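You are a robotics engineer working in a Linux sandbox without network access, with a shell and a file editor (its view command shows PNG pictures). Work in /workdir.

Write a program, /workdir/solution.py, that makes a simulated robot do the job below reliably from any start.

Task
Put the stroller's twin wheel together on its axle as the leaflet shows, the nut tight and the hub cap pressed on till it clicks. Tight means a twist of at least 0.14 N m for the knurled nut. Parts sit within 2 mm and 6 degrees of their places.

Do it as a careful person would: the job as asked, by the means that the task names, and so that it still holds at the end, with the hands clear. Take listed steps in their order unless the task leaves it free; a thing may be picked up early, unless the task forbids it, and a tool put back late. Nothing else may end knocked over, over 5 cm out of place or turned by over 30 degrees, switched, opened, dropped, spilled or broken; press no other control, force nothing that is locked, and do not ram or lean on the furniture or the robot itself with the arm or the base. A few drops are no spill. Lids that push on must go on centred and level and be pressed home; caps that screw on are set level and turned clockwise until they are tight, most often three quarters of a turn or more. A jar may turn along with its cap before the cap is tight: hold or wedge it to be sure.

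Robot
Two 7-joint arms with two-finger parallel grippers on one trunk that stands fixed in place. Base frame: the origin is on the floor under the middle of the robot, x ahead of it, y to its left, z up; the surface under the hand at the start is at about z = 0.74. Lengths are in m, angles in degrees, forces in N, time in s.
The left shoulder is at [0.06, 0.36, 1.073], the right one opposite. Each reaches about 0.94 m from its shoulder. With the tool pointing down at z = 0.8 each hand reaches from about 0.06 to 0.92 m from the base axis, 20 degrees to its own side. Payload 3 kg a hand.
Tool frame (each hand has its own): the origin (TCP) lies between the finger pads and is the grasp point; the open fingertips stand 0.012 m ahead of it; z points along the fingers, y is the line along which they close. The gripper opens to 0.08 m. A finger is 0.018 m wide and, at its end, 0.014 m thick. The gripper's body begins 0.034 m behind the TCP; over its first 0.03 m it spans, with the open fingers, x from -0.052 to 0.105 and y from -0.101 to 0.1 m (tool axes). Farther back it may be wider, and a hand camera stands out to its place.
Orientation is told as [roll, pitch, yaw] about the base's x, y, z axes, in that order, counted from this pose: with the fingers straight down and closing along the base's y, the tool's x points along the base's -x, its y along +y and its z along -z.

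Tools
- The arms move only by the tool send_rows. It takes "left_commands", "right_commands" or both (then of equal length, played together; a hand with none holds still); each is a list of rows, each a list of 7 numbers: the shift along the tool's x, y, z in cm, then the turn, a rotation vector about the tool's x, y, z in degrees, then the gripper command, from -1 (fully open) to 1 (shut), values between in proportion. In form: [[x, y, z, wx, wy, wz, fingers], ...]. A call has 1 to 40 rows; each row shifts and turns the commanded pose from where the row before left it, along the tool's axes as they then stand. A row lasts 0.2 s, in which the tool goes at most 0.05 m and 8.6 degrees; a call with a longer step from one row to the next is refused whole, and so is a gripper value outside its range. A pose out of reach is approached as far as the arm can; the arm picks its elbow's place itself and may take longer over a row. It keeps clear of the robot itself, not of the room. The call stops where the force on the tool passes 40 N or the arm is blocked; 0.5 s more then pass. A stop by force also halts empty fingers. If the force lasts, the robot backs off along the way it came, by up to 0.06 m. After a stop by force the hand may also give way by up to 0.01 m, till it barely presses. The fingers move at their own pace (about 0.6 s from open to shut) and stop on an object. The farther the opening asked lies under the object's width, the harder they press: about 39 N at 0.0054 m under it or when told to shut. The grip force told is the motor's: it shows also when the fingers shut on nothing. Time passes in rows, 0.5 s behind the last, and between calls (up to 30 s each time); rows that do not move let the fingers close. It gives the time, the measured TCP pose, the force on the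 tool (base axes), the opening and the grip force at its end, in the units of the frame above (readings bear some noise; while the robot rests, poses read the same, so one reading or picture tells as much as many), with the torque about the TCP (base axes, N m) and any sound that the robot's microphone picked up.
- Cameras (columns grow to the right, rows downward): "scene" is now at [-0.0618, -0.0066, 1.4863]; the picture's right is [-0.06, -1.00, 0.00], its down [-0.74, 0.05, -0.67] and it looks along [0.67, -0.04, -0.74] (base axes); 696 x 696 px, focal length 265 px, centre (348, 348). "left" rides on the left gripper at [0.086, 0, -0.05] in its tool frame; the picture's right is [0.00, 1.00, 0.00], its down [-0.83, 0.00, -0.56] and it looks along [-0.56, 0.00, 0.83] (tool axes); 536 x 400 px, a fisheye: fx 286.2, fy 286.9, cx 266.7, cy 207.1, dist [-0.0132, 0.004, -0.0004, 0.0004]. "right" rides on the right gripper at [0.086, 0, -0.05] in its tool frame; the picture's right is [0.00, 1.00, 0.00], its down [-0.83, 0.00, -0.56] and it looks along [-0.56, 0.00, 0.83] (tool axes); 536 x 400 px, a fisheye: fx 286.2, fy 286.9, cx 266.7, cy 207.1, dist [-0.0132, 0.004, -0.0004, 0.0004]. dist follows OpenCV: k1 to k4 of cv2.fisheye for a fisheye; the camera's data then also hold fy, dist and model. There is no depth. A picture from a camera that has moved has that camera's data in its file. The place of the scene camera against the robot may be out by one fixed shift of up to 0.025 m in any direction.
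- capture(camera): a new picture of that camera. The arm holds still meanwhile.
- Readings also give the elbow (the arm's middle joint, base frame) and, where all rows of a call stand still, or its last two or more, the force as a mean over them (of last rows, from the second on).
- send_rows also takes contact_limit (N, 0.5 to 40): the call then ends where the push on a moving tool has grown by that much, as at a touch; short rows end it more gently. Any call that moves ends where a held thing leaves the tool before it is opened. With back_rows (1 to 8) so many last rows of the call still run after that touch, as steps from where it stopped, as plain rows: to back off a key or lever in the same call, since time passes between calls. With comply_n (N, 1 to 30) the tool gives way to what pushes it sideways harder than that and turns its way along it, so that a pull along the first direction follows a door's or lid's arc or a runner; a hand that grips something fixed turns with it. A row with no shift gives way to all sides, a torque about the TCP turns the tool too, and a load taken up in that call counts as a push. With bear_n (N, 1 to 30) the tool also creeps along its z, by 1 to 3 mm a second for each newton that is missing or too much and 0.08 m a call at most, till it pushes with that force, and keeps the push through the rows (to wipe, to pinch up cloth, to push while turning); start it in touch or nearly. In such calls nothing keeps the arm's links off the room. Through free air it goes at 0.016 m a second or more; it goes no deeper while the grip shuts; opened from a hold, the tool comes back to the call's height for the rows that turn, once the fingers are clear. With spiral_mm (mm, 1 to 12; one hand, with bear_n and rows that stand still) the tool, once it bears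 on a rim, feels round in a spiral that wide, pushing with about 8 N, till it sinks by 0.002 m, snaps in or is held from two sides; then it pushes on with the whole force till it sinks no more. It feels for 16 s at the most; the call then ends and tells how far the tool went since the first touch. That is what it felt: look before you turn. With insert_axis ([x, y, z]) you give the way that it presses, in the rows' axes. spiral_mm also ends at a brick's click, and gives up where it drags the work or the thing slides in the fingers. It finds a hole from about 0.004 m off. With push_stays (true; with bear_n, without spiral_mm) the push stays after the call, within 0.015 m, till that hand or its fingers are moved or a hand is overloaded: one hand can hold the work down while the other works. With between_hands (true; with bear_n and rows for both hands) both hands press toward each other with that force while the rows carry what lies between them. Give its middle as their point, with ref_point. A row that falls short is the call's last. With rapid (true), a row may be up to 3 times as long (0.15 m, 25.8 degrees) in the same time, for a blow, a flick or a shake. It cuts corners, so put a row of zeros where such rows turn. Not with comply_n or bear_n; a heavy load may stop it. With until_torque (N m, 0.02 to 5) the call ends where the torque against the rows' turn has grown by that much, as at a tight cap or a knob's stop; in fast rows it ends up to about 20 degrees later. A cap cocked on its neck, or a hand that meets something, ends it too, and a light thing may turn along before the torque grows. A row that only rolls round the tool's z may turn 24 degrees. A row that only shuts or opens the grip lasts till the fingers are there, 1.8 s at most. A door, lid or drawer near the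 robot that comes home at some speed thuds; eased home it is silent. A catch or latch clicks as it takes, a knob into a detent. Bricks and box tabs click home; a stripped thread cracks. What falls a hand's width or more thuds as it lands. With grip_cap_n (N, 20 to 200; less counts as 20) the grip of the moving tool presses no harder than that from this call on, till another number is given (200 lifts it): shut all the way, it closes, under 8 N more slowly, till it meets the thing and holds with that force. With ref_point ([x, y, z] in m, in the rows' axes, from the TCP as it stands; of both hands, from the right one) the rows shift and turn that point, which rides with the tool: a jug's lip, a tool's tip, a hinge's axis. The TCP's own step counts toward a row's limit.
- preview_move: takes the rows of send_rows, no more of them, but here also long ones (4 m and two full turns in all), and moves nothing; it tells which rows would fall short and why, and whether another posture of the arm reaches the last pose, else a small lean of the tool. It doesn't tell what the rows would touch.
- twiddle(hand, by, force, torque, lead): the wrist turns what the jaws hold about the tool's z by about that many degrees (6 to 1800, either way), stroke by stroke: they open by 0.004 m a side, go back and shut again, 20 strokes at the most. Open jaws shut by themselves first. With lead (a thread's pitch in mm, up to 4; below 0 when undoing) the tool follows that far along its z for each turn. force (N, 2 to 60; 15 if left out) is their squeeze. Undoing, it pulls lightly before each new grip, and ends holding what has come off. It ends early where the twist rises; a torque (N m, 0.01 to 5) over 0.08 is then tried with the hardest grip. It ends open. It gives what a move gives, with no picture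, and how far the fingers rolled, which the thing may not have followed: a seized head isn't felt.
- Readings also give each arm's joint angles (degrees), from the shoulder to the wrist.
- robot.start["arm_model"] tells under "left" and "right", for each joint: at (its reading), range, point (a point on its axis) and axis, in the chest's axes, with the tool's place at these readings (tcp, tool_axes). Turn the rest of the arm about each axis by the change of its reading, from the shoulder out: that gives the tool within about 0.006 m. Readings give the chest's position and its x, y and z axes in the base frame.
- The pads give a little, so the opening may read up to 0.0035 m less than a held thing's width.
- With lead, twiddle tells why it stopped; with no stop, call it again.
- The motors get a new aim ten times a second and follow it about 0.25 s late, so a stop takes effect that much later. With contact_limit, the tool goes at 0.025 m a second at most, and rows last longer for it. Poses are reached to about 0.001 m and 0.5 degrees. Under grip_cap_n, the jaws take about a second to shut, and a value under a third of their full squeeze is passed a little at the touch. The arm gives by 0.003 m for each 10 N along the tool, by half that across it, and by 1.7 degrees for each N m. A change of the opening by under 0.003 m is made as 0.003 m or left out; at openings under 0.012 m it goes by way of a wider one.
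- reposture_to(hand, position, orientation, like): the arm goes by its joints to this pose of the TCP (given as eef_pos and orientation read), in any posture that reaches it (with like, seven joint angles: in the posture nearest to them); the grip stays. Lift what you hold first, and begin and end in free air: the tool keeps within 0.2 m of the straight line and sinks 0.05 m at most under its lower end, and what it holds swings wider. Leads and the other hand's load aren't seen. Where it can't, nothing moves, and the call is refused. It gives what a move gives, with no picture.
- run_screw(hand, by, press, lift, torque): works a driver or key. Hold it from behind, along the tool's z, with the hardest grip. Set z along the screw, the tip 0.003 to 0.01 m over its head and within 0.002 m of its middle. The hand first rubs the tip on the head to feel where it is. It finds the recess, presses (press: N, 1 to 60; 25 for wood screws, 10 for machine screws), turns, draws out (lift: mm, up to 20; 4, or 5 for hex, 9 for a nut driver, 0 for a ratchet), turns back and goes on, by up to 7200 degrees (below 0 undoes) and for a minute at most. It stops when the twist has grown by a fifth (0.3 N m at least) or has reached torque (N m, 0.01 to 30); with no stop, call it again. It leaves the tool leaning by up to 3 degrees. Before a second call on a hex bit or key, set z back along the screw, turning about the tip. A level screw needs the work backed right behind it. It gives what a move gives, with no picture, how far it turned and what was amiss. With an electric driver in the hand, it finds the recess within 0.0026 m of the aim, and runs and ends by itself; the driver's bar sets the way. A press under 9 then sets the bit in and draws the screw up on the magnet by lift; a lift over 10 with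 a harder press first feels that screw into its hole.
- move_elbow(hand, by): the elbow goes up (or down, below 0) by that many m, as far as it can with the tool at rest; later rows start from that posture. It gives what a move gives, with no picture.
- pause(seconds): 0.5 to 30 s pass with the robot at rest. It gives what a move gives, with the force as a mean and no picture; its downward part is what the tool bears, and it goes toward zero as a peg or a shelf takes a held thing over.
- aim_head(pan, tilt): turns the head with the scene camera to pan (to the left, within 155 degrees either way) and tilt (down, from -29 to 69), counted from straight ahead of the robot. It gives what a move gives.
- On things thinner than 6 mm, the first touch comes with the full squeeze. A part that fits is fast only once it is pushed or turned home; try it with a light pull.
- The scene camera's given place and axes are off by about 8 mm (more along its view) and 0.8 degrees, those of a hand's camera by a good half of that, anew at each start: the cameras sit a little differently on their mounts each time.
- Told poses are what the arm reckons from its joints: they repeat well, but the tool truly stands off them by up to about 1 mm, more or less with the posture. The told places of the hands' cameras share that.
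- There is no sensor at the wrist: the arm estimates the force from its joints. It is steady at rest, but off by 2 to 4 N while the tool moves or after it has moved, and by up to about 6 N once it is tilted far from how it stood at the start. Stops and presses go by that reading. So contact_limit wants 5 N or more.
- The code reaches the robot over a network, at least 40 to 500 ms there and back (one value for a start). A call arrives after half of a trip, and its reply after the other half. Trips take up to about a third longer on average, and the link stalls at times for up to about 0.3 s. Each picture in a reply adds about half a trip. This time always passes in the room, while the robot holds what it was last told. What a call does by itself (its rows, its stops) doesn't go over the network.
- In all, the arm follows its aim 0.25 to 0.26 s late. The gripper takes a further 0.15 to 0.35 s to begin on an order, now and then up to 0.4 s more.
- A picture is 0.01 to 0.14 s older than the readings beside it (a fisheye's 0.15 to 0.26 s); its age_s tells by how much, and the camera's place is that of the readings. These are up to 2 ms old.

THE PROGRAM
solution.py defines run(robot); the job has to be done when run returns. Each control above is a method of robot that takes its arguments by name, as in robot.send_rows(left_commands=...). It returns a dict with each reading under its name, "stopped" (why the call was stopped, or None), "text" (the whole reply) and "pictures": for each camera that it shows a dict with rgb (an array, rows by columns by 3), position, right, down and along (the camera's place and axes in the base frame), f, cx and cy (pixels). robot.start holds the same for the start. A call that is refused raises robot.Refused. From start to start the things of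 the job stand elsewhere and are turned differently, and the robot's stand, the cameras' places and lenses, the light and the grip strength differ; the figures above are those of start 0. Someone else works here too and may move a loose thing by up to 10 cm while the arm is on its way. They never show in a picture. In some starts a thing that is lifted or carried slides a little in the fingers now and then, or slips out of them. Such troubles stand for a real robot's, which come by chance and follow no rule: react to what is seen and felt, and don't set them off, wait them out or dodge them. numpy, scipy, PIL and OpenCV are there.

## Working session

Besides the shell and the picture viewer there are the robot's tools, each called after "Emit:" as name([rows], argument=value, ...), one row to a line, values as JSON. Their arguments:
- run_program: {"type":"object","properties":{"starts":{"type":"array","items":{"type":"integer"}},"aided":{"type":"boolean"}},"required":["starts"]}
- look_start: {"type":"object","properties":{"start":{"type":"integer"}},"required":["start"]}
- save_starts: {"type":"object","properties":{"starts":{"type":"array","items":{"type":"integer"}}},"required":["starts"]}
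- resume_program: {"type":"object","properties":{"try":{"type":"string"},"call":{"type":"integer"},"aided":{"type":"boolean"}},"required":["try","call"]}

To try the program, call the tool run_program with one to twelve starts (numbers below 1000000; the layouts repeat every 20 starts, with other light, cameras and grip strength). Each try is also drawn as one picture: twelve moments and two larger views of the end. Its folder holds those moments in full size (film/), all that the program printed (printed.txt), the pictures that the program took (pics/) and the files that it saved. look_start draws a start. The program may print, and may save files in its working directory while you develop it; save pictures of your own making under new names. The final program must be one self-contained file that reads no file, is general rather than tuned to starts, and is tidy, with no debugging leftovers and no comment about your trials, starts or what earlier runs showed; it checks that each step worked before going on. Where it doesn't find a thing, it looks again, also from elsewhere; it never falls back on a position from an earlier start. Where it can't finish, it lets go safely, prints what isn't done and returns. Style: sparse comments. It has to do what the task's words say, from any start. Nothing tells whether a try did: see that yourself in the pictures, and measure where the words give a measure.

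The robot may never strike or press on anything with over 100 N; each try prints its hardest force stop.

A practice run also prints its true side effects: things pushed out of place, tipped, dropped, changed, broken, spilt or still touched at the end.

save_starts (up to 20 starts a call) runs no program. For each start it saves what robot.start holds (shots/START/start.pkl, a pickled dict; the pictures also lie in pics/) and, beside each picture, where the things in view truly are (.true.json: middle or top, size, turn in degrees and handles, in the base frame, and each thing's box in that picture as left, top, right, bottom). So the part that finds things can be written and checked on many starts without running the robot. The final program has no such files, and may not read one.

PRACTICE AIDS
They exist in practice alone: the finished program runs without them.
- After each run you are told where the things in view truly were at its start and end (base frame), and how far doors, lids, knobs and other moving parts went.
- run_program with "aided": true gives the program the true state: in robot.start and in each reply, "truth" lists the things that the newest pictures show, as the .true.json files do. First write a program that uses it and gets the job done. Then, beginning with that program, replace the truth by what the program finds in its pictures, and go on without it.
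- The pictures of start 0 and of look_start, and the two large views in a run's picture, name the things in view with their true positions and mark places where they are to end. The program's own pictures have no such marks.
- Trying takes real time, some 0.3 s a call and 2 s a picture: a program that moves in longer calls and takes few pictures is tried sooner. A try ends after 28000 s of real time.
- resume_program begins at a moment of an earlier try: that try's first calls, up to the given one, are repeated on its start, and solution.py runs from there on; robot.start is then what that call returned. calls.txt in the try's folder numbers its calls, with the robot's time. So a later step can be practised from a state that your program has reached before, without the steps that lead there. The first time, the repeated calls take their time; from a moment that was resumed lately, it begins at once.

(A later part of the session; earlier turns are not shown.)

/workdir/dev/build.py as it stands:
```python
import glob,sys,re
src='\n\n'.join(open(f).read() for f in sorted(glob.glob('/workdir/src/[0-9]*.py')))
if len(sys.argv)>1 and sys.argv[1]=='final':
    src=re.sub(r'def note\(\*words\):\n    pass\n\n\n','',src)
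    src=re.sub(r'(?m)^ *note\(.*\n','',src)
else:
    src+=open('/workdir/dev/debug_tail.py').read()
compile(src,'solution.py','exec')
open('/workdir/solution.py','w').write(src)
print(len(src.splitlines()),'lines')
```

```bash
cd /workdir && cat src/10_vision.py
```

```text
"""Puts the stroller's twin wheel together on its axle, in the order of the leaflet."""
from contextlib import suppress
from copy import copy
from dataclasses import dataclass, field, replace
from functools import cached_property
from itertools import product

import cv2
import numpy as np
from scipy.spatial.transform import Rotation

MM = 0.001
TABLE = 0.74
BOARD = 0.75
STAND = 0.758
UP = np.array([0.0, 0.0, 1.0])
TOOL_DOWN = np.diag([-1.0, 1.0, -1.0])
FINGERTIP = 12 * MM
SIDE = {"left": 1, "right": -1}


class Setback(Exception):
    """A step did not work out; it may be tried again."""


def unit(v):
    return v / (np.linalg.norm(v, axis=-1, keepdims=True) + 1e-12)


def turn(rotvec):
    return Rotation.from_rotvec(rotvec).as_matrix()


def yaw_turn(degrees):
    return turn(np.radians(degrees) * UP)


def swing(a, b):
    """Rotation vector of the shortest turn from direction a to direction b."""
    normal = np.cross(a, b)
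    return unit(normal) * np.arctan2(np.linalg.norm(normal), a @ b)


def angle(a, b):
    return np.degrees(np.linalg.norm(swing(a, b)))


def apart(a, b):
    return np.linalg.norm((np.asarray(a)[..., :2] - np.asarray(b)[..., :2]), axis=-1)


@dataclass
class Pose:
    p: np.ndarray
    R: np.ndarray = field(default_factory=lambda: np.eye(3))

    def __matmul__(self, other):
        return Pose(self.place(other.p), self.R @ other.R)

    def inverse(self):
        return Pose(-self.p @ self.R, self.R.T)

    def place(self, points):
        return points @ self.R.T + self.p

    def local(self, points):
        return (points - self.p) @ self.R

    def moved(self, step):
        return Pose(self.p + step[:3], turn(step[3:]) @ self.R)

    def shifted(self, shift):
        return Pose(self.p + shift, self.R)

    def step_from(self, other):
        return np.r_[self.p - other.p, Rotation.from_matrix(self.R @ other.R.T).as_rotvec()]

    @property
    def axis(self):
        return self.R[:, 2]

    @property
    def tilt(self):
        return angle(self.axis, UP)


# ---------------------------------------------------------------- pictures

class View:
    """A fisheye picture of a hand camera, with the pose of the tool that took it."""

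    def __init__(self, picture, tool, opening, mount_fix, cast=None):
        self.picture, self.tool, self.opening, self.cast = picture, tool, opening, cast
        self.rgb = np.asarray(picture["rgb"], np.float32)
        axes = np.array([picture["right"], picture["down"], picture["along"]]).T
        self.told = Pose(np.array(picture["position"], float), Rotation.from_matrix(axes).as_matrix())
        self.remount(mount_fix)

    def remount(self, fix):
        self.camera = self.told @ Pose(fix[:3], turn(fix[3:]))

    def in_hand(self):
        """The same view with the tool's frame for its world."""
        view = copy(self)
        view.camera, view.tool = self.tool.inverse() @ self.camera, Pose(np.zeros(3))
        return view

    def project(self, points):
        pic = self.picture
        q = self.camera.local(points)
        r = np.hypot(q[..., 0], q[..., 1]) + 1e-12
        t = np.arctan2(r, q[..., 2])
        scale = t * np.polyval([*pic["dist"][::-1], 1.0], t * t) / r
        return np.stack([pic["f"] * scale * q[..., 0] + pic["cx"],
                         pic["fy"] * scale * q[..., 1] + pic["cy"]], -1)

    def sample(self, uv, image=None, method=cv2.INTER_CUBIC):
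        uv = uv.astype(np.float32)
        return cv2.remap(self.rgb if image is None else image, uv[..., 0], uv[..., 1],
                         method, borderMode=cv2.BORDER_REPLICATE)

    @cached_property
    def slopes(self):
        """Colour gradients along columns and rows, as contrasts."""
        smooth = cv2.GaussianBlur(self.rgb, (0, 0), 0.9)
        level = cv2.GaussianBlur(smooth.mean(-1), (0, 0), 2.5)[..., None] + 25
        return [cv2.Sobel(smooth, cv2.CV_32F, *d) / 4 / level for d in ((1, 0), (0, 1))]

    def along_sight(self, point, z):
        """The point at height z that looks the same as the given one."""
        ray = point - self.camera.p
        return self.camera.p + ray * (z - self.camera.p[2]) / ray[2]

    def sees(self, points, margin=1 * MM):
        """Which points lie in the picture and are not hidden by the gripper."""
        uv = self.project(points)
        rows, cols = self.rgb.shape[:2]
        seen = (np.abs(uv - [cols / 2, rows / 2]) < [cols / 2 - 3, rows / 2 - 3]).all(-1)
        seen &= np.hypot(uv[..., 0] - self.picture["cx"], uv[..., 1] - self.picture["cy"]) < 295
        eye = self.tool.local(self.camera.p)
        ray = self.tool.local(points) - eye
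        seen &= ray[..., 2] > -0.40 * ray[..., 0]
        inward = 1 / np.where(np.abs(ray) < 1e-9, 1e-9, ray)
        half = self.opening / 2
        for side in (1, -1):
            for out0, out1, z0, z1 in ((0, 15, -10, 12), (9, 30, -34, -4)):
                low = np.array([-9 * MM - margin, side * (half + out0 * MM - margin), z0 * MM - margin])
                high = np.array([9 * MM + margin, side * (half + out1 * MM + margin), z1 * MM + margin])
                a, b = (low - eye) * inward, (high - eye) * inward
                enter, leave = np.minimum(a, b).max(-1), np.maximum(a, b).min(-1)
                seen &= (enter > leave) | (enter > 1) | (leave < 0)
        return seen


# ---------------------------------------------------------------- part models

ANY = (0.0, 0.0, 0.0)
BRIGHTER = (0.58, 0.58, 0.58)
DARKER = (-0.58, -0.58, -0.58)
WARMER = (0.7, 0.0, -0.7)
COOLER = (-0.7, 0.0, 0.7)
BLUER = (-0.2, 0.0, 1.0)
LESS_RED = (-0.82, 0.41, 0.41)
NEAR, FAR = 1, -1


@dataclass
class Circle:
    """A circular edge (mm from the middle of the top face); tint is the colour change outward."""
    radius: float
    z: float = 0.0
    tint: tuple = ANY
    count: int = 48
    half: int = 0

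    def points(self, eye):
        phi = (np.arange(self.count) + 0.5) * 2 * np.pi / self.count
        out = np.stack([np.cos(phi), np.sin(phi), 0 * phi], -1)
        at = (self.radius * out + self.z * UP) * MM
        sight = unit(eye - at)
        shown = self.half * (sight * out).sum(-1) > 0.1 if self.half else sight[:, 2] > 0.12
        return at[shown], np.cross(UP, out)[shown], out[shown]


@dataclass
class Wall:
    """The two outlines of a cylinder between two heights."""
    radius: float
    top: float
    bottom: float
    tint: tuple = ANY
    count: int = 8

    def points(self, eye):
        radius, away = self.radius * MM, np.hypot(eye[0], eye[1])
        if away < 1.2 * radius or away < 0.25 * np.linalg.norm(eye):
            return (np.zeros((0, 3)),) * 3
        phi = np.arctan2(eye[1], eye[0]) + np.repeat([1, -1], self.count) * np.arccos(radius / away)
        out = np.stack([np.cos(phi), np.sin(phi), 0 * phi], -1)
        z = np.tile(np.linspace(self.top, self.bottom, self.count), 2)
        return radius * out + z[:, None] * MM * UP, np.tile(UP, (len(z), 1)), out


@dataclass(eq=False)
class Kind:
    """A kind of part, with its frame in the middle of its top face.

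    The jaws take it across width and down to depth, under a handle that may stand up from that face.
    Seen from above, it has bands of colour (with their radii in mm and a weight) at the height bands_at.
    On the axle it is told by its mark: a circle of one colour, and the least share of its edges.
    """
    name: str
    radius: float
    height: float
    width: float
    depth: float
    bands: list
    edges: list
    held_edges: list = None
    mark: tuple = None
    rests_on: float = BOARD
    handle: float = 0.0
    bands_at: float = 0.0

    @property
    def sweep(self):
        return PEDAL + 14 * MM if self is BRACKET else self.radius


RIM = Circle(56, -1.5, BRIGHTER, count=96)
ROD = Wall(4, 85, 20, count=16)
TYRE = 57 * MM
PEDAL = 81 * MM

WHEEL = Kind("loose wheel", 70 * MM, 26 * MM, 34.5 * MM, 5.5 * MM,
             bands=[("dark", 51.5, 55, 0.5), ("pale", 58, 66, 0.5), ("pale", 30, 54, -0.5)],
             edges=[RIM], mark=("dark", 53.5, -1.5, 0.6))
AXLE = replace(WHEEL, name="axle wheel", width=8 * MM, depth=22 * MM, handle=88 * MM)
TWIN = replace(AXLE, name="twin wheel", depth=8 * MM, edges=[replace(RIM, z=73.5)], bands_at=75 * MM)
FASTENED = replace(TWIN, width=27 * MM, depth=10 * MM, handle=92 * MM)
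RING = Kind("brake ring", 26 * MM, 8 * MM, 51 * MM, 6.5 * MM,
            bands=[("red", 6, 22, 1), ("red", 31, 36, -1)],
            edges=[Circle(21.1, 0, LESS_RED, count=60), Circle(4.3, -0.2, BRIGHTER, count=24)],
            mark=("red", 15, 0, 0.3))
WASHER = Kind("washer", 10.5 * MM, 3 * MM, 20 * MM, 6 * MM,
              bands=[("pale", 5.5, 9, 1), ("pale", 12, 15, -1), ("pale", 0, 2.5, -0.5), ("dark", 0, 2.5, -0.3)],
              edges=[Circle(10.5, 0.2, DARKER), Circle(4.5, 0.2, BRIGHTER, count=24)],
              held_edges=[Circle(10.2, 0.3, half=FAR), Circle(10.3, -2.7, half=NEAR),
                          Circle(4.5, 0, half=NEAR, count=24), Circle(4.5, -2.4, half=FAR, count=24)],
              mark=("pale", 7.7, 0, 0.45), rests_on=STAND)
BEARING = Kind("bearing", 11 * MM, 7 * MM, 21 * MM, 8 * MM,
               bands=[("seal", 6.5, 9, 1.3), ("seal", 12, 16, -1), ("seal", 0, 4, -0.5)],
               edges=[Circle(9.3, 0.5, COOLER), Circle(6, 0.5, WARMER, count=32)],
               held_edges=[Circle(10.3, 0.1, half=FAR), Circle(10.65, -6.4, half=NEAR),
                           Circle(9.2, 0.35, COOLER), Circle(6.1, 0.3, WARMER, count=32)],
               mark=("seal", 7.7, 0.4, 0.35), rests_on=STAND)
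SPACER = Kind("spacer sleeve", 7 * MM, 22 * MM, 13 * MM, 18 * MM,
              bands=[("brass", 0, 6.5, 1), ("brass", 18, 24, -1), ("other", 18, 24, -0.4)], bands_at=-10 * MM,
              edges=[Circle(6.4, 0, BLUER, half=FAR, count=32), Circle(6.4, -21.5, BLUER, half=NEAR, count=32),
                     Wall(6.6, -3, -19, BLUER, count=10), Circle(4.1, -0.2, BRIGHTER, count=24)],
              mark=("amber", 6.5, -7, 0.12))
BRACKET = Kind("leg bracket", 19 * MM, 32 * MM, 37.5 * MM, 9 * MM,
               bands=[("red", 0, 9, 1), ("red", 22, 28, -1)], bands_at=-13 * MM,
               edges=[Circle(18.9, 0.4), Circle(11.15, 0, BRIGHTER), Circle(8, -5.5, count=24)],
               held_edges=[Circle(18.2, 0.7, half=FAR), Circle(18.8, -0.15, half=NEAR), Circle(11, -0.35, BRIGHTER),
                           Circle(7.1, -5.5, half=FAR, count=24), Wall(18.8, -14, -28)],
               mark=("grey", 15, 0, 0.3))
NUT = Kind("knurled nut", 14 * MM, 12 * MM, 27 * MM, 9 * MM,
           bands=[("grey", 6.5, 11.5, 0.7), ("dark", 0, 2.5, 0.2), ("grey", 19, 23, -0.5), ("other", 21, 27, -0.5)],
           edges=[Circle(13.55, 0), Circle(4.4, -0.3, BRIGHTER, count=24)],
           held_edges=[Circle(13.45, 0.3, half=FAR), Circle(13.75, -11.1, half=NEAR),
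                       Circle(4.05, -0.5, BRIGHTER, count=24)],
           mark=("grey", 12.3, 0, 0.45))
CAP = Kind("hub cap", 22 * MM, 29 * MM, 43 * MM, 14 * MM,
           bands=[("grey", 0, 18, 1), ("other", 35, 42, -1.2), ("dark", 0, 18, -2)], bands_at=-13 * MM,
           edges=[Circle(21.4, -1.6, half=FAR), Circle(22.2, -29, half=NEAR), Wall(22.1, -5, -26, count=10)],
           mark=("grey", 19, -1, 0.55))

# The leaflet's order, with the height of each part's top over the hub of the axle wheel.
STEPS = [(RING, 8 * MM), (WASHER, 11 * MM), (BEARING, 18 * MM), (SPACER, 40 * MM), (BRACKET, 45 * MM),
         (BEARING, 47 * MM), (WASHER, 50 * MM), (WHEEL, 75 * MM), (WASHER, 78 * MM), (NUT, 92 * MM), (CAP, 98 * MM)]


# ---------------------------------------------------------------- fitting models to edges

class Trace:
    """The edges of a model that a view should show, and where it shows them."""

    def __init__(self, edges, pose, view):
        eye = pose.local(view.camera.p)
        parts = [e.points(eye) for e in edges]
        at, along, out = (np.concatenate([p[i] for p in parts]) for i in range(3))
        edge = np.concatenate([np.full(len(p[0]), i) for i, p in enumerate(parts)])
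        seen = view.sees(pose.place(at))
        self.view, self.at, self.edge = view, at[seen], edge[seen]
        self.tint = np.array([e.tint for e in edges])[self.edge]
        self.uv, ahead, outside = (view.project(pose.place(self.at + 1e-4 * d))
                                   for d in (0, along[seen], out[seen]))
        normal = unit(ahead - self.uv)[:, ::-1] * [1, -1]
        self.normal = normal * np.where((normal * (outside - self.uv)).sum(-1) < 0, -1, 1)[:, None]

    def strength(self, change):
        tint = self.tint[:, None, :]
        return np.where(tint.any(-1), (change * tint).sum(-1), np.linalg.norm(change, axis=-1))

    def sweep(self, pose, shifts):
        """How well the picture's gradients suit the model at each shift from the pose."""
        if len(self.at) < 12:
            return np.zeros(len(shifts))
        uv = self.view.project(pose.place(self.at)[:, None] + shifts)
        gx, gy = (self.view.sample(uv, g, cv2.INTER_LINEAR) for g in self.view.slopes)
        nx, ny = self.normal.T[:, :, None, None].astype(np.float32)
        excess = self.strength(gx * nx + gy * ny) - np.linalg.norm(gx * ny - gy * nx, axis=-1)
        return np.sqrt((excess / 0.4).clip(0, 1)).sum(0) / max(len(self.at), 40)

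    def measure(self, reach):
        """Finds the edge along each normal; found holds the weights of the points."""
        self.target, self.found = self.uv, np.zeros(len(self.uv))
        if not len(self.uv):
            return self
        steps = np.arange(-np.ceil(reach) - 1.5, np.ceil(reach) + 1.6, 0.5)
        line = self.uv[:, None] + steps[:, None] * self.normal[:, None]
        across = self.normal[:, None, ::-1] * [1, -1]
        colour = sum(self.view.sample(line + k * across) for k in (-1, 0, 1)) / 3
        size = self.strength(colour[:, 4:] - colour[:, :-4])
        contrast = size / (colour.mean((1, 2))[:, None] + 25)
        steps = steps[3:-3]
        before, here, after = size[:, :-2], size[:, 1:-1], size[:, 2:]
        merit = np.sqrt(contrast[:, 1:-1].clip(0, 1.5)) * np.exp(-0.5 * (steps / reach) ** 2)
        merit *= (here >= before) & (here > after)
        pick = np.arange(len(merit)), merit.argmax(1)
        shift = 0.25 * (before[pick] - after[pick]) / np.minimum(before[pick] - 2 * here[pick] + after[pick], -1e-6)
        self.target = self.uv + (steps[pick[1]] + shift.clip(-0.3, 0.3))[:, None] * self.normal
        self.found = (merit[pick] > 0) * ((contrast[:, 1:-1][pick] - 0.05) / 0.15).clip(0, 1)
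        return self

    def misses(self, pose):
        return ((self.view.project(pose.place(self.at)) - self.target) * self.normal).sum(-1)

    def weights(self, pose, limit):
        return self.found * (1 - (self.misses(pose) / limit) ** 2).clip(0) ** 2


def gauss_newton(residuals, x, steps=1):
    for _ in range(steps):
        r = residuals(x)
        jacobian = np.stack([(residuals(x + d) - r) / 1e-6 for d in 1e-6 * np.eye(len(x))], -1)
        x = x - np.linalg.lstsq(jacobian, r, rcond=None)[0]
    return x


def leeway(x, y, z, roll, pitch, yaw):
    """Spread of a pose, from mm and degrees."""
    return np.r_[np.array([x, y, z]) * MM, np.radians([roll, pitch, yaw])]


def fit(edges, views, pose, spread, expected=None, reaches=(3, 2, 1.5, 1.2)):
    """Draws a pose onto the edges in the views. Returns it and the share of edges found."""
    expected = expected or pose
    for reach in reaches:
        traces = [Trace(edges, pose, v).measure(reach) for v in views]
        for limit in (2.0 * reach, 1.0 * reach):
            roots = [np.sqrt(t.weights(pose, limit)) for t in traces]

            def residuals(step):
                tried = pose.moved(step)
                return np.concatenate([w * t.misses(tried) for w, t in zip(roots, traces)]
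                                      + [tried.step_from(expected) / spread])

            pose = pose.moved(gauss_newton(residuals, np.zeros(6)))
    agree = np.concatenate([t.weights(pose, 1.5) for t in traces])
    return pose, agree.sum() / max(len(agree), 24)


def lattice(spans, step):
    """Shifts on a regular grid, given in mm."""
    axes = [np.arange(-(s // step), s // step + 1) * step * MM for s in spans]
    return np.stack(np.meshgrid(*axes), -1).reshape(-1, 3)


def best_guesses(edges, view, guesses, shifts, keep):
    """Slides each guess to where it suits the view best, and keeps the best of them."""
    ranked = []
    for guess in guesses:
        scores = Trace(edges, guess, view).sweep(guess, shifts)
        ranked.append((scores.max(), guess.shifted(shifts[scores.argmax()])))
    return [pose for _, pose in sorted(ranked, key=lambda r: -r[0])[:keep]]
```

```bash
cd /workdir && cat src/20_find.py; cat dev/debug_tail.py
```

```text
# ---------------------------------------------------------------- finding things by colour

def ramp(value, zero, one):
    return np.clip((value - zero) / (one - zero), 0, 1)


def tones(rgb):
    """Warmth, rosiness and lightness of colours."""
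    r, g, b = np.moveaxis(np.log(rgb.clip(0) + 8), -1, 0)
    return np.stack([(r - b) / 2, r + b - 2 * g, (r + g + b) / 3], -1)


def colour_cast(views):
    """A camera's tones of a neutral grey, taken from the blue board."""
    seen = np.concatenate([tones(v.rgb[:280:4, ::4]).reshape(-1, 3) for v in views])
    blue = seen[(seen[:, 0] < -0.07) & (seen[:, 2] > 4.0)]
    return np.median(blue, 0) + [0.20, 0.01, 0] if len(blue) > 200 else np.array([0.02, 0.02, 4.65])


def colours(rgb, cast):
    warm, rosy, light = np.moveaxis(tones(rgb) - cast.astype(np.float32), -1, 0)
    neutral = ramp(np.abs(warm), 0.15, 0.08) * ramp(np.abs(rosy), 0.2, 0.1)
    red, brass = ramp(rosy, 0.35, 0.6), ramp(rosy, -0.35, -0.6)
    wood = ramp(warm, 0.12, 0.2) * ramp(warm, 0.62, 0.52) * ramp(rosy, -0.03, -0.09) * (1 - brass)
    board = ramp(warm, -0.09, -0.14) * ramp(light, -1.3, -1.0)
    return {"red": red, "brass": brass, "wood": wood, "board": board, "other": 1 - wood - board,
            "seal": ramp(warm, 0.05, 0.15) * (1 - wood) * (1 - red) * (1 - brass),
            "amber": ramp(warm, 0.4, 0.6) * (1 - red),
            "grey": neutral * ramp(light, -0.75, -0.5),
            "pale": neutral * ramp(light, -0.4, -0.1),
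            "dark": ramp(light, -0.35, -0.65)}


class Grid:
    """A raster over the table: rows run along x and columns along y."""

    def __init__(self, low, high, cell):
        self.low, self.cell = np.array(low, float), cell
        self.shape = tuple(((np.array(high) - self.low) / cell).astype(int) + 1)

    def points(self, z):
        xy = np.moveaxis(np.indices(self.shape), 0, -1) * self.cell + self.low
        return np.dstack([xy, np.full(self.shape, z)])

    def index(self, points):
        cells = np.rint((points[..., :2] - self.low) / self.cell).astype(int)
        return cells[..., 0].clip(0, self.shape[0] - 1), cells[..., 1].clip(0, self.shape[1] - 1)

    def top_view(self, view, z):
        """The colour classes as they would lie at height z, and where they are seen."""
        points = self.points(z)
        seen = view.sees(points[::3, ::3], margin=4 * MM).repeat(3, 0).repeat(3, 1)
        return colours(view.sample(view.project(points)), view.cast), seen[:self.shape[0], :self.shape[1]]

    def band(self, inner, outer):
        n = int(outer * MM / self.cell) + 1
        r = np.hypot(*np.mgrid[-n:n + 1, -n:n + 1]) * self.cell / MM
        soft = self.cell / MM / 2
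        kernel = ramp(r, outer + soft, outer - soft) * (ramp(r, inner - soft, inner + soft) if inner else 1)
        return (kernel / kernel.sum()).astype(np.float32)


WORK_LOW, WORK_HIGH = np.array([0.25, -0.7]), np.array([1.05, 0.7])


@dataclass(eq=False)
class Thing:
    kind: Kind
    pose: Pose
    score: float = 0.0
    view: View = None
    lost: bool = False

    @property
    def middle(self):
        return self.pose.place(-self.kind.height / 2 * UP)

    @property
    def top(self):
        return self.pose.place(self.kind.handle * UP)

    @property
    def foot(self):
        """The height of its lowest point."""
        kind, slant = self.kind, np.sin(np.radians(self.pose.tilt))
        return self.middle[2] - min(kind.radius, TYRE) * slant - kind.height / 2 * abs(self.pose.axis[2])

    @property
    def lying(self):
        return self.pose.tilt > 60

    def lose(self, near):
        self.pose, self.lost = Pose(np.r_[near[:2], BOARD + self.kind.height]), True

    def discs(self):
        """Upright cylinders that hold its shape, each as the middle of its top and a radius."""
        kind, pose = self.kind, self.pose
        top = 2 * self.middle[2] - self.foot
        slant = np.sin(np.radians(pose.tilt))
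        shape = [(np.r_[self.middle[:2], top], np.hypot(kind.radius, kind.height / 2 * slant))]
        if kind.handle:
            shape += [(pose.place(z * kind.handle * UP), 5 * MM) for z in (0.4, 0.7, 1)]
        if kind is BRACKET:
            shape += [(pose.place(np.array([x, 0, -4]) * MM), 12 * MM) for x in range(-84, 76, 6)]
            shape += [(pose.place(np.array([PEDAL, 0, 0])), 19 * MM)]
        return [] if self.lost else shape


def sightings(kind, view, around=None, span=0.14):
    """The places in a view whose colours suit a kind of part, the best first."""
    centre, span = (view.camera.p, 0.42) if around is None else (around, span + kind.radius)
    low, high = np.maximum(centre[:2] - span, WORK_LOW), np.minimum(centre[:2] + span, WORK_HIGH)
    grid = Grid(low, np.maximum(high, low + 0.05), 1.3 * MM if kind.radius < 15 * MM else 2 * MM)
    z = kind.rests_on + kind.height + kind.bands_at
    classes, seen = grid.top_view(view, z)
    seen = seen.astype(np.float32)
    score, cover = 0, 1
    for colour, inner, outer, weight in kind.bands:
        kernel = grid.band(inner, outer)
        shown = cv2.filter2D(seen, -1, kernel, borderType=cv2.BORDER_CONSTANT)
        amount = cv2.filter2D(classes[colour] * seen, -1, kernel, borderType=cv2.BORDER_CONSTANT)
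        score, cover = score + weight * amount / np.maximum(shown, 0.3), np.minimum(cover, shown)
    score = cv2.GaussianBlur(score * ramp(cover, 0.45, 0.85), (0, 0), 1.0)
    size = 2 * int(max(kind.radius, 15 * MM) / grid.cell) + 1
    peaks = (score > 0.25) & (score >= cv2.dilate(score, np.ones((size, size), np.uint8)))
    places = grid.points(z)
    found = [Thing(kind, Pose(places[i, j]), float(score[i, j]), view) for i, j in np.argwhere(peaks)]
    if kind is BRACKET:
        found = [bracket_from_pedal(t, grid, classes["pale"] * seen) for t in found]
    return sorted(found, key=lambda t: -t.score)


def bracket_from_pedal(pedal, grid, pale):
    """Follows the pale bar that leaves the red pedal. The bracket's x axis points at the pedal."""
    yaws = np.radians(np.arange(0, 360, 2))
    along = np.stack([np.cos(yaws), np.sin(yaws)], -1)[:, None, None]
    across = along[..., ::-1] * [-1, 1]
    lengths = np.r_[22:66:4, 98:160:4][:, None, None] * MM

    def amount(offsets):
        at = pedal.pose.p[:2] - lengths * along + np.array(offsets)[:, None] * MM * across
        return pale[grid.index(at)].mean((1, 2))

    bar = amount([-8, -4, 0, 4, 8]) - 0.6 * amount([-30, -24, 24, 30]) - 0.1 * amount([-16, 16])
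    best = bar.argmax()
    R = turn(yaws[best] * UP)
    top = pedal.pose.p - PEDAL * R[:, 0]
    top[2] = BOARD + BRACKET.height
    return Thing(BRACKET, Pose(top, R), min(pedal.score + 0.3, 1.0) * bar[best], pedal.view)


# ---------------------------------------------------------------- measuring a part's pose

def resting(kind, axis, level, sighting):
    """The pose of a part with that axis which rests at that level, where it was sighted."""
    thing = Thing(kind, Pose(np.zeros(3), turn(swing(UP, axis)) @ sighting.pose.R))
    middle_z = level + thing.middle[2] - thing.foot
    shown = (kind.height / 2 + kind.bands_at) * axis
    if kind is BRACKET:
        return thing.pose.shifted(np.r_[sighting.pose.p[:2], middle_z] - thing.middle * UP)
    return thing.pose.shifted(sighting.view.along_sight(sighting.pose.p, middle_z + shown[2]) - shown - thing.middle)


def locate(sighting, views):
    """Fits a sighted part, which may lie level, lean on an edge or lie on its side."""
    kind, edges = sighting.kind, sighting.kind.edges
    levels = (TABLE, BOARD, STAND) if kind.rests_on == STAND else (TABLE, BOARD)
    compass = [yaw_turn(a)[:, 0] for a in range(0, 360, 15)]
    lean = np.arcsin(min(0.5, (BOARD - TABLE) / (1.33 * kind.radius)))
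    guesses = [resting(kind, turn(k * lean * d) @ UP, TABLE, sighting) for k in (0.75, 1.3) for d in compass[::3]]
    if kind is SPACER:
        guesses = [resting(kind, d, z, sighting) for d in compass[:12] for z in levels]
    shifts = lattice((21, 21, 0) if kind is BRACKET else (12, 12, 0), 1.2)
    reaches = (5, 3, 2, 1.5, 1.2)

    def settled(pose):
        thing = Thing(kind, pose, view=sighting.view)
        level = min(levels, key=lambda z: abs(z - thing.foot))
        axis = UP if pose.tilt < 45 else unit(pose.axis * [1, 1, 0])
        if angle(axis, pose.axis) < min(6.0, 0.45 * np.degrees(lean)) and abs(level - thing.foot) < 4.5 * MM:
            thing.pose = Pose(pose.p, turn(swing(pose.axis, axis)) @ pose.R)
            thing.pose = thing.pose.shifted((level - thing.foot) * UP)
            spread = leeway(5, 5, 0.01, 0.01, 0.01, 1) if axis is UP else leeway(5, 5, 0.3, 1, 1, 10)
            thing.pose, _ = fit(edges, views, thing.pose, spread)
            thing.score = fit(edges, views, thing.pose, leeway(1, 1, 0.5, 0.5, 0.5, 1), reaches=reaches[2:])[1] + 0.03
        else:
            thing.pose, share = fit(edges, views, pose, leeway(5, 5, 5, 10, 10, 1), reaches=reaches[3:])
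            thing.score = share - 0.1 * ramp(TABLE - thing.foot, 2 * MM, 6 * MM)
        return thing

    starts = best_guesses(edges, sighting.view, [resting(kind, UP, z, sighting) for z in levels], shifts, 3)
    starts += best_guesses(edges, sighting.view, guesses, shifts, 3)
    spread = leeway(5, 5, 3, 6, 6, 10 if kind is SPACER else 1)
    return max((settled(fit(edges, views, s, spread, reaches=reaches)[0]) for s in starts), key=lambda t: t.score)


def colour_share(kind, pose, views):
    """How much of a part on the axle shows the colour that it should have."""
    colour, radius, z, _ = kind.mark
    shares = []
    for view in views:
        near = pose.local(view.camera.p) * [1, 1, 0]
        points = pose.place(Circle(radius, z, half=NEAR).points(10 * near)[0])
        shares.append(colours(view.sample(view.project(points)[None]), view.cast)[colour].mean())
    return np.mean(shares)


def height_on_axle(kind, seat, tip, views):
    """How far above its seat a part sits on the axle, or None if it is not there."""
    edges = kind.held_edges if kind in (NUT, BRACKET) else kind.edges
    rises = np.arange(0, tip[2] + kind.height - seat.p[2], 1 * MM)[:, None] * UP
    cocked = [Pose(seat.p, turn(np.radians(14) * yaw_turn(a)[:, 0])) for a in range(0, 360, 60)]
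    found = []
    for start in [seat] + best_guesses(edges, views[0], [seat] + cocked, rises, 3):
        pose, share = fit(edges, views, start, leeway(0.7, 0.7, 3, 4, 4, 1))
        colour = colour_share(kind, pose, views)
        note("     dz %.1f dxy %.1f tilt %.1f share %.2f colour %.2f" % ((pose.p[2] - seat.p[2]) / MM, apart(pose.p, seat.p) / MM, pose.tilt, share, colour))
        if share > kind.mark[3] and colour > 0.5 and apart(pose.p, seat.p) < 5 * MM:
            found.append((share + 0.1 * (start is seat), pose.p[2] - seat.p[2]))
    return max(found)[1] if found else None


def pedal_turn(bracket, view):
    """The bracket's pose turned about its boss till its x axis points at the pedal."""
    turns = [bracket.R @ yaw_turn(a) for a in range(-24, 25)]
    patch = lattice((6, 12, 0), 3) + [PEDAL, 0, -3 * MM]
    points = np.array([patch @ R.T + bracket.p for R in turns])
    red = (colours(view.sample(view.project(points)), view.cast)["red"] * view.sees(points)).mean(1)
    best = np.flatnonzero(red >= 0.9 * red.max())
    return Pose(bracket.p, turns[best[len(best) // 2]]) if red.max() > 0.6 else bracket


def fit_in_hand(kind, hold, views):
    """Where a part lies between the jaws: it is centred there, but may have slid down or swung."""
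    views, edges = [v.in_hand() for v in views], kind.held_edges or kind.edges
    pivot = hold.place(-min(kind.height, kind.depth) / 2 * UP)
    swung = [Pose(pivot + R @ (hold.p - pivot), R @ hold.R)
             for R in (turn([0, np.radians(a), 0]) for a in np.arange(-28, 29, 4))]
    shifts = lattice((1.2, 0, 7.2), 0.6)
    best, share = fit(edges, views, hold, leeway(0.4, 0.4, 0.7, 0.7, 1.5, 0.7))
    merit = share + 0.05
    for start in best_guesses(edges, views[-1], swung, shifts, 5):
        expected = min(swung, key=lambda pose: angle(pose.axis, start.axis))
        pose, found = fit(edges, views, start, leeway(0.6, 0.4, 5, 0.7, 6, 0.7), expected)
        doubt = 0.003 * angle(pose.axis, hold.axis) + 8 * abs(pose.p[2] - hold.p[2])
        if found - doubt > merit:
            best, share, merit = pose, found, found - doubt
    return best, share


def rod_share(wheel, views):
    """How plainly an axle stands up from a wheel."""
    shares = []
    for view in views:
        pose, share = fit([RIM], [view], wheel.pose, leeway(9, 9, 9, 5, 5, 1), reaches=(14, 9, 5, 3, 2))
        if share > 0.5:
            pose, _ = fit([RIM, ROD], [view], pose, leeway(9, 9, 9, 5, 5, 1), reaches=(2, 1.5))
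            shares += list(Trace([ROD], pose, view).measure(1.2).weights(pose, 1.5))
    return sum(shares) / max(len(shares), 16)


def calibrate(views, guess, fix, level):
    """Finds how a camera sits on its hand from views of one wheel. Returns the fix and the share of rim found."""
    def wheel(x):
        thing = Thing(AXLE, Pose(guess.p, turn(np.r_[x[9:], 0])))
        return thing.pose.shifted(x[6:9] + (level - thing.foot) * UP)

    x = np.r_[fix, np.zeros(3), swing(UP, guess.axis)[:2]]
    spread = np.r_[leeway(8, 8, 10, 1, 1, 1), 0.05, 0.05, 1e-5, 0.2, 0.2]
    for reach in (18, 14, 10, 6, 4, 2, 1.5, 1.5):
        for view in views:
            view.remount(x[:6])
        traces = [Trace([RIM], wheel(x), v).measure(reach) for v in views]
        roots = [np.sqrt(t.weights(wheel(x), 1.5 * reach)) for t in traces]

        def residuals(y):
            for view in views:
                view.remount(y[:6])
            pose = wheel(y)
            return np.concatenate([w * t.misses(pose) for w, t in zip(roots, traces)] + [y / spread])

        x = gauss_newton(residuals, x, 2)
    residuals(x)
    return x[:6], wheel(x), np.concatenate([t.weights(wheel(x), 1.0) for t in traces]).mean()


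# ======== practice logging (not part of the final program)
import pickle as _pickle, traceback as _tb, time as _time
_S = dict(log=[], truth={}, t=0.0, n=0, lines=[])
_NAMES = {'twin wheel': 'axle wheel', 'axle wheel': 'axle wheel', 'loose wheel': 'loose wheel', 'brake ring': 'brake ring', 'washer': 'nylon washer', 'bearing': 'ball bearing',
          'spacer sleeve': 'spacer sleeve', 'leg bracket': 'leg bracket', 'knurled nut': 'knurled nut', 'hub cap': 'hub cap'}
def Held(arm, kind, hold):
    return Thing(kind, arm.pose @ hold)
def _show(x):
    if not isinstance(x, Thing):
        return str(x)
    c = x.middle if not x.kind.handle else x.pose.place(31 * MM * UP)
    s = '[%s %.3f,%.3f,%.4f t%.0f q%.2f' % (x.kind.name.split()[-1][:5], *c, x.pose.tilt, x.score)
    ts = [t for t in _S.get('now', []) if t['name'] == _NAMES[x.kind.name]]
    if ts:
        t = min(ts, key=lambda t: np.linalg.norm(t['centre'] - c))
        s += ' err %.1f,%.1f,%.1f T%d' % (*((c - t['centre']) / MM), t['tilt'])
        if x.kind is NUT: s += ' axleyaw %s' % [t['yaw'] for t in _S['now'] if t['name'] == 'axle wheel']
    return s + ']'
def note(*w):
    np.set_printoptions(suppress=True, linewidth=200, precision=2)
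    _S['lines'].append('%4.0f #%d p%d ' % (_S['t'], _S['n'], _S.get('pics', 0) - 1) + ' '.join(map(_show, w)))
class _Tap:
    def __init__(s, robot):
        s._r = robot; s.start = robot.start; s.Refused = robot.Refused
        _S['log'].append(('start', {}, robot.start))
    def __getattr__(s, name):
        f = getattr(s._r, name)
        def call(**k):
            r = f(**k); _S['n'] += 1
            _S['t'] = r.get('time_s', _S['t'])
            if name == 'capture':
                _S['pics'] = _S.get('pics', 0) + 1
                if 'truth' in r: _S['now'] = [t for t in r['truth'] if 'size' in t]
            _S['log'].append((name, k, r))
            odd = [key for key in r if 'leant' in key or 'slip' in key]
            st = r.get('stopped')
            if odd or (st and 'as much as was asked' not in st and 'until_torque' not in k and 'spiral_mm' not in k): note('!!', (st or '')[:170], odd)
            if r.get('heard'): note('HEARD', r['heard'])
            return r
        return call
_run = run
def run(robot):
    t0 = _time.process_time()
    try:
        _run(_Tap(robot))
    except Exception:
        note('CRASH', _tb.format_exc()[-900:]); print(_tb.format_exc()[-600:])
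    finally:
        open('log.txt', 'w').write('\n'.join(_S['lines']) + '\n')
        _pickle.dump(_S['log'], open('tap.pkl', 'wb'))
        print('cpu %.0f s; flags:' % (_time.process_time() - t0), ' | '.join(l[:110] for l in _S['lines'] if any(k in l for k in ('SETBACK', '!!', 'COAX', 'NOT ENT')))[:700], 'spirals', sum('SPIRAL' in l for l in _S['lines']))
```

```bash
cd /workdir && python3 dev/build.py
```

```text
1781 lines
```

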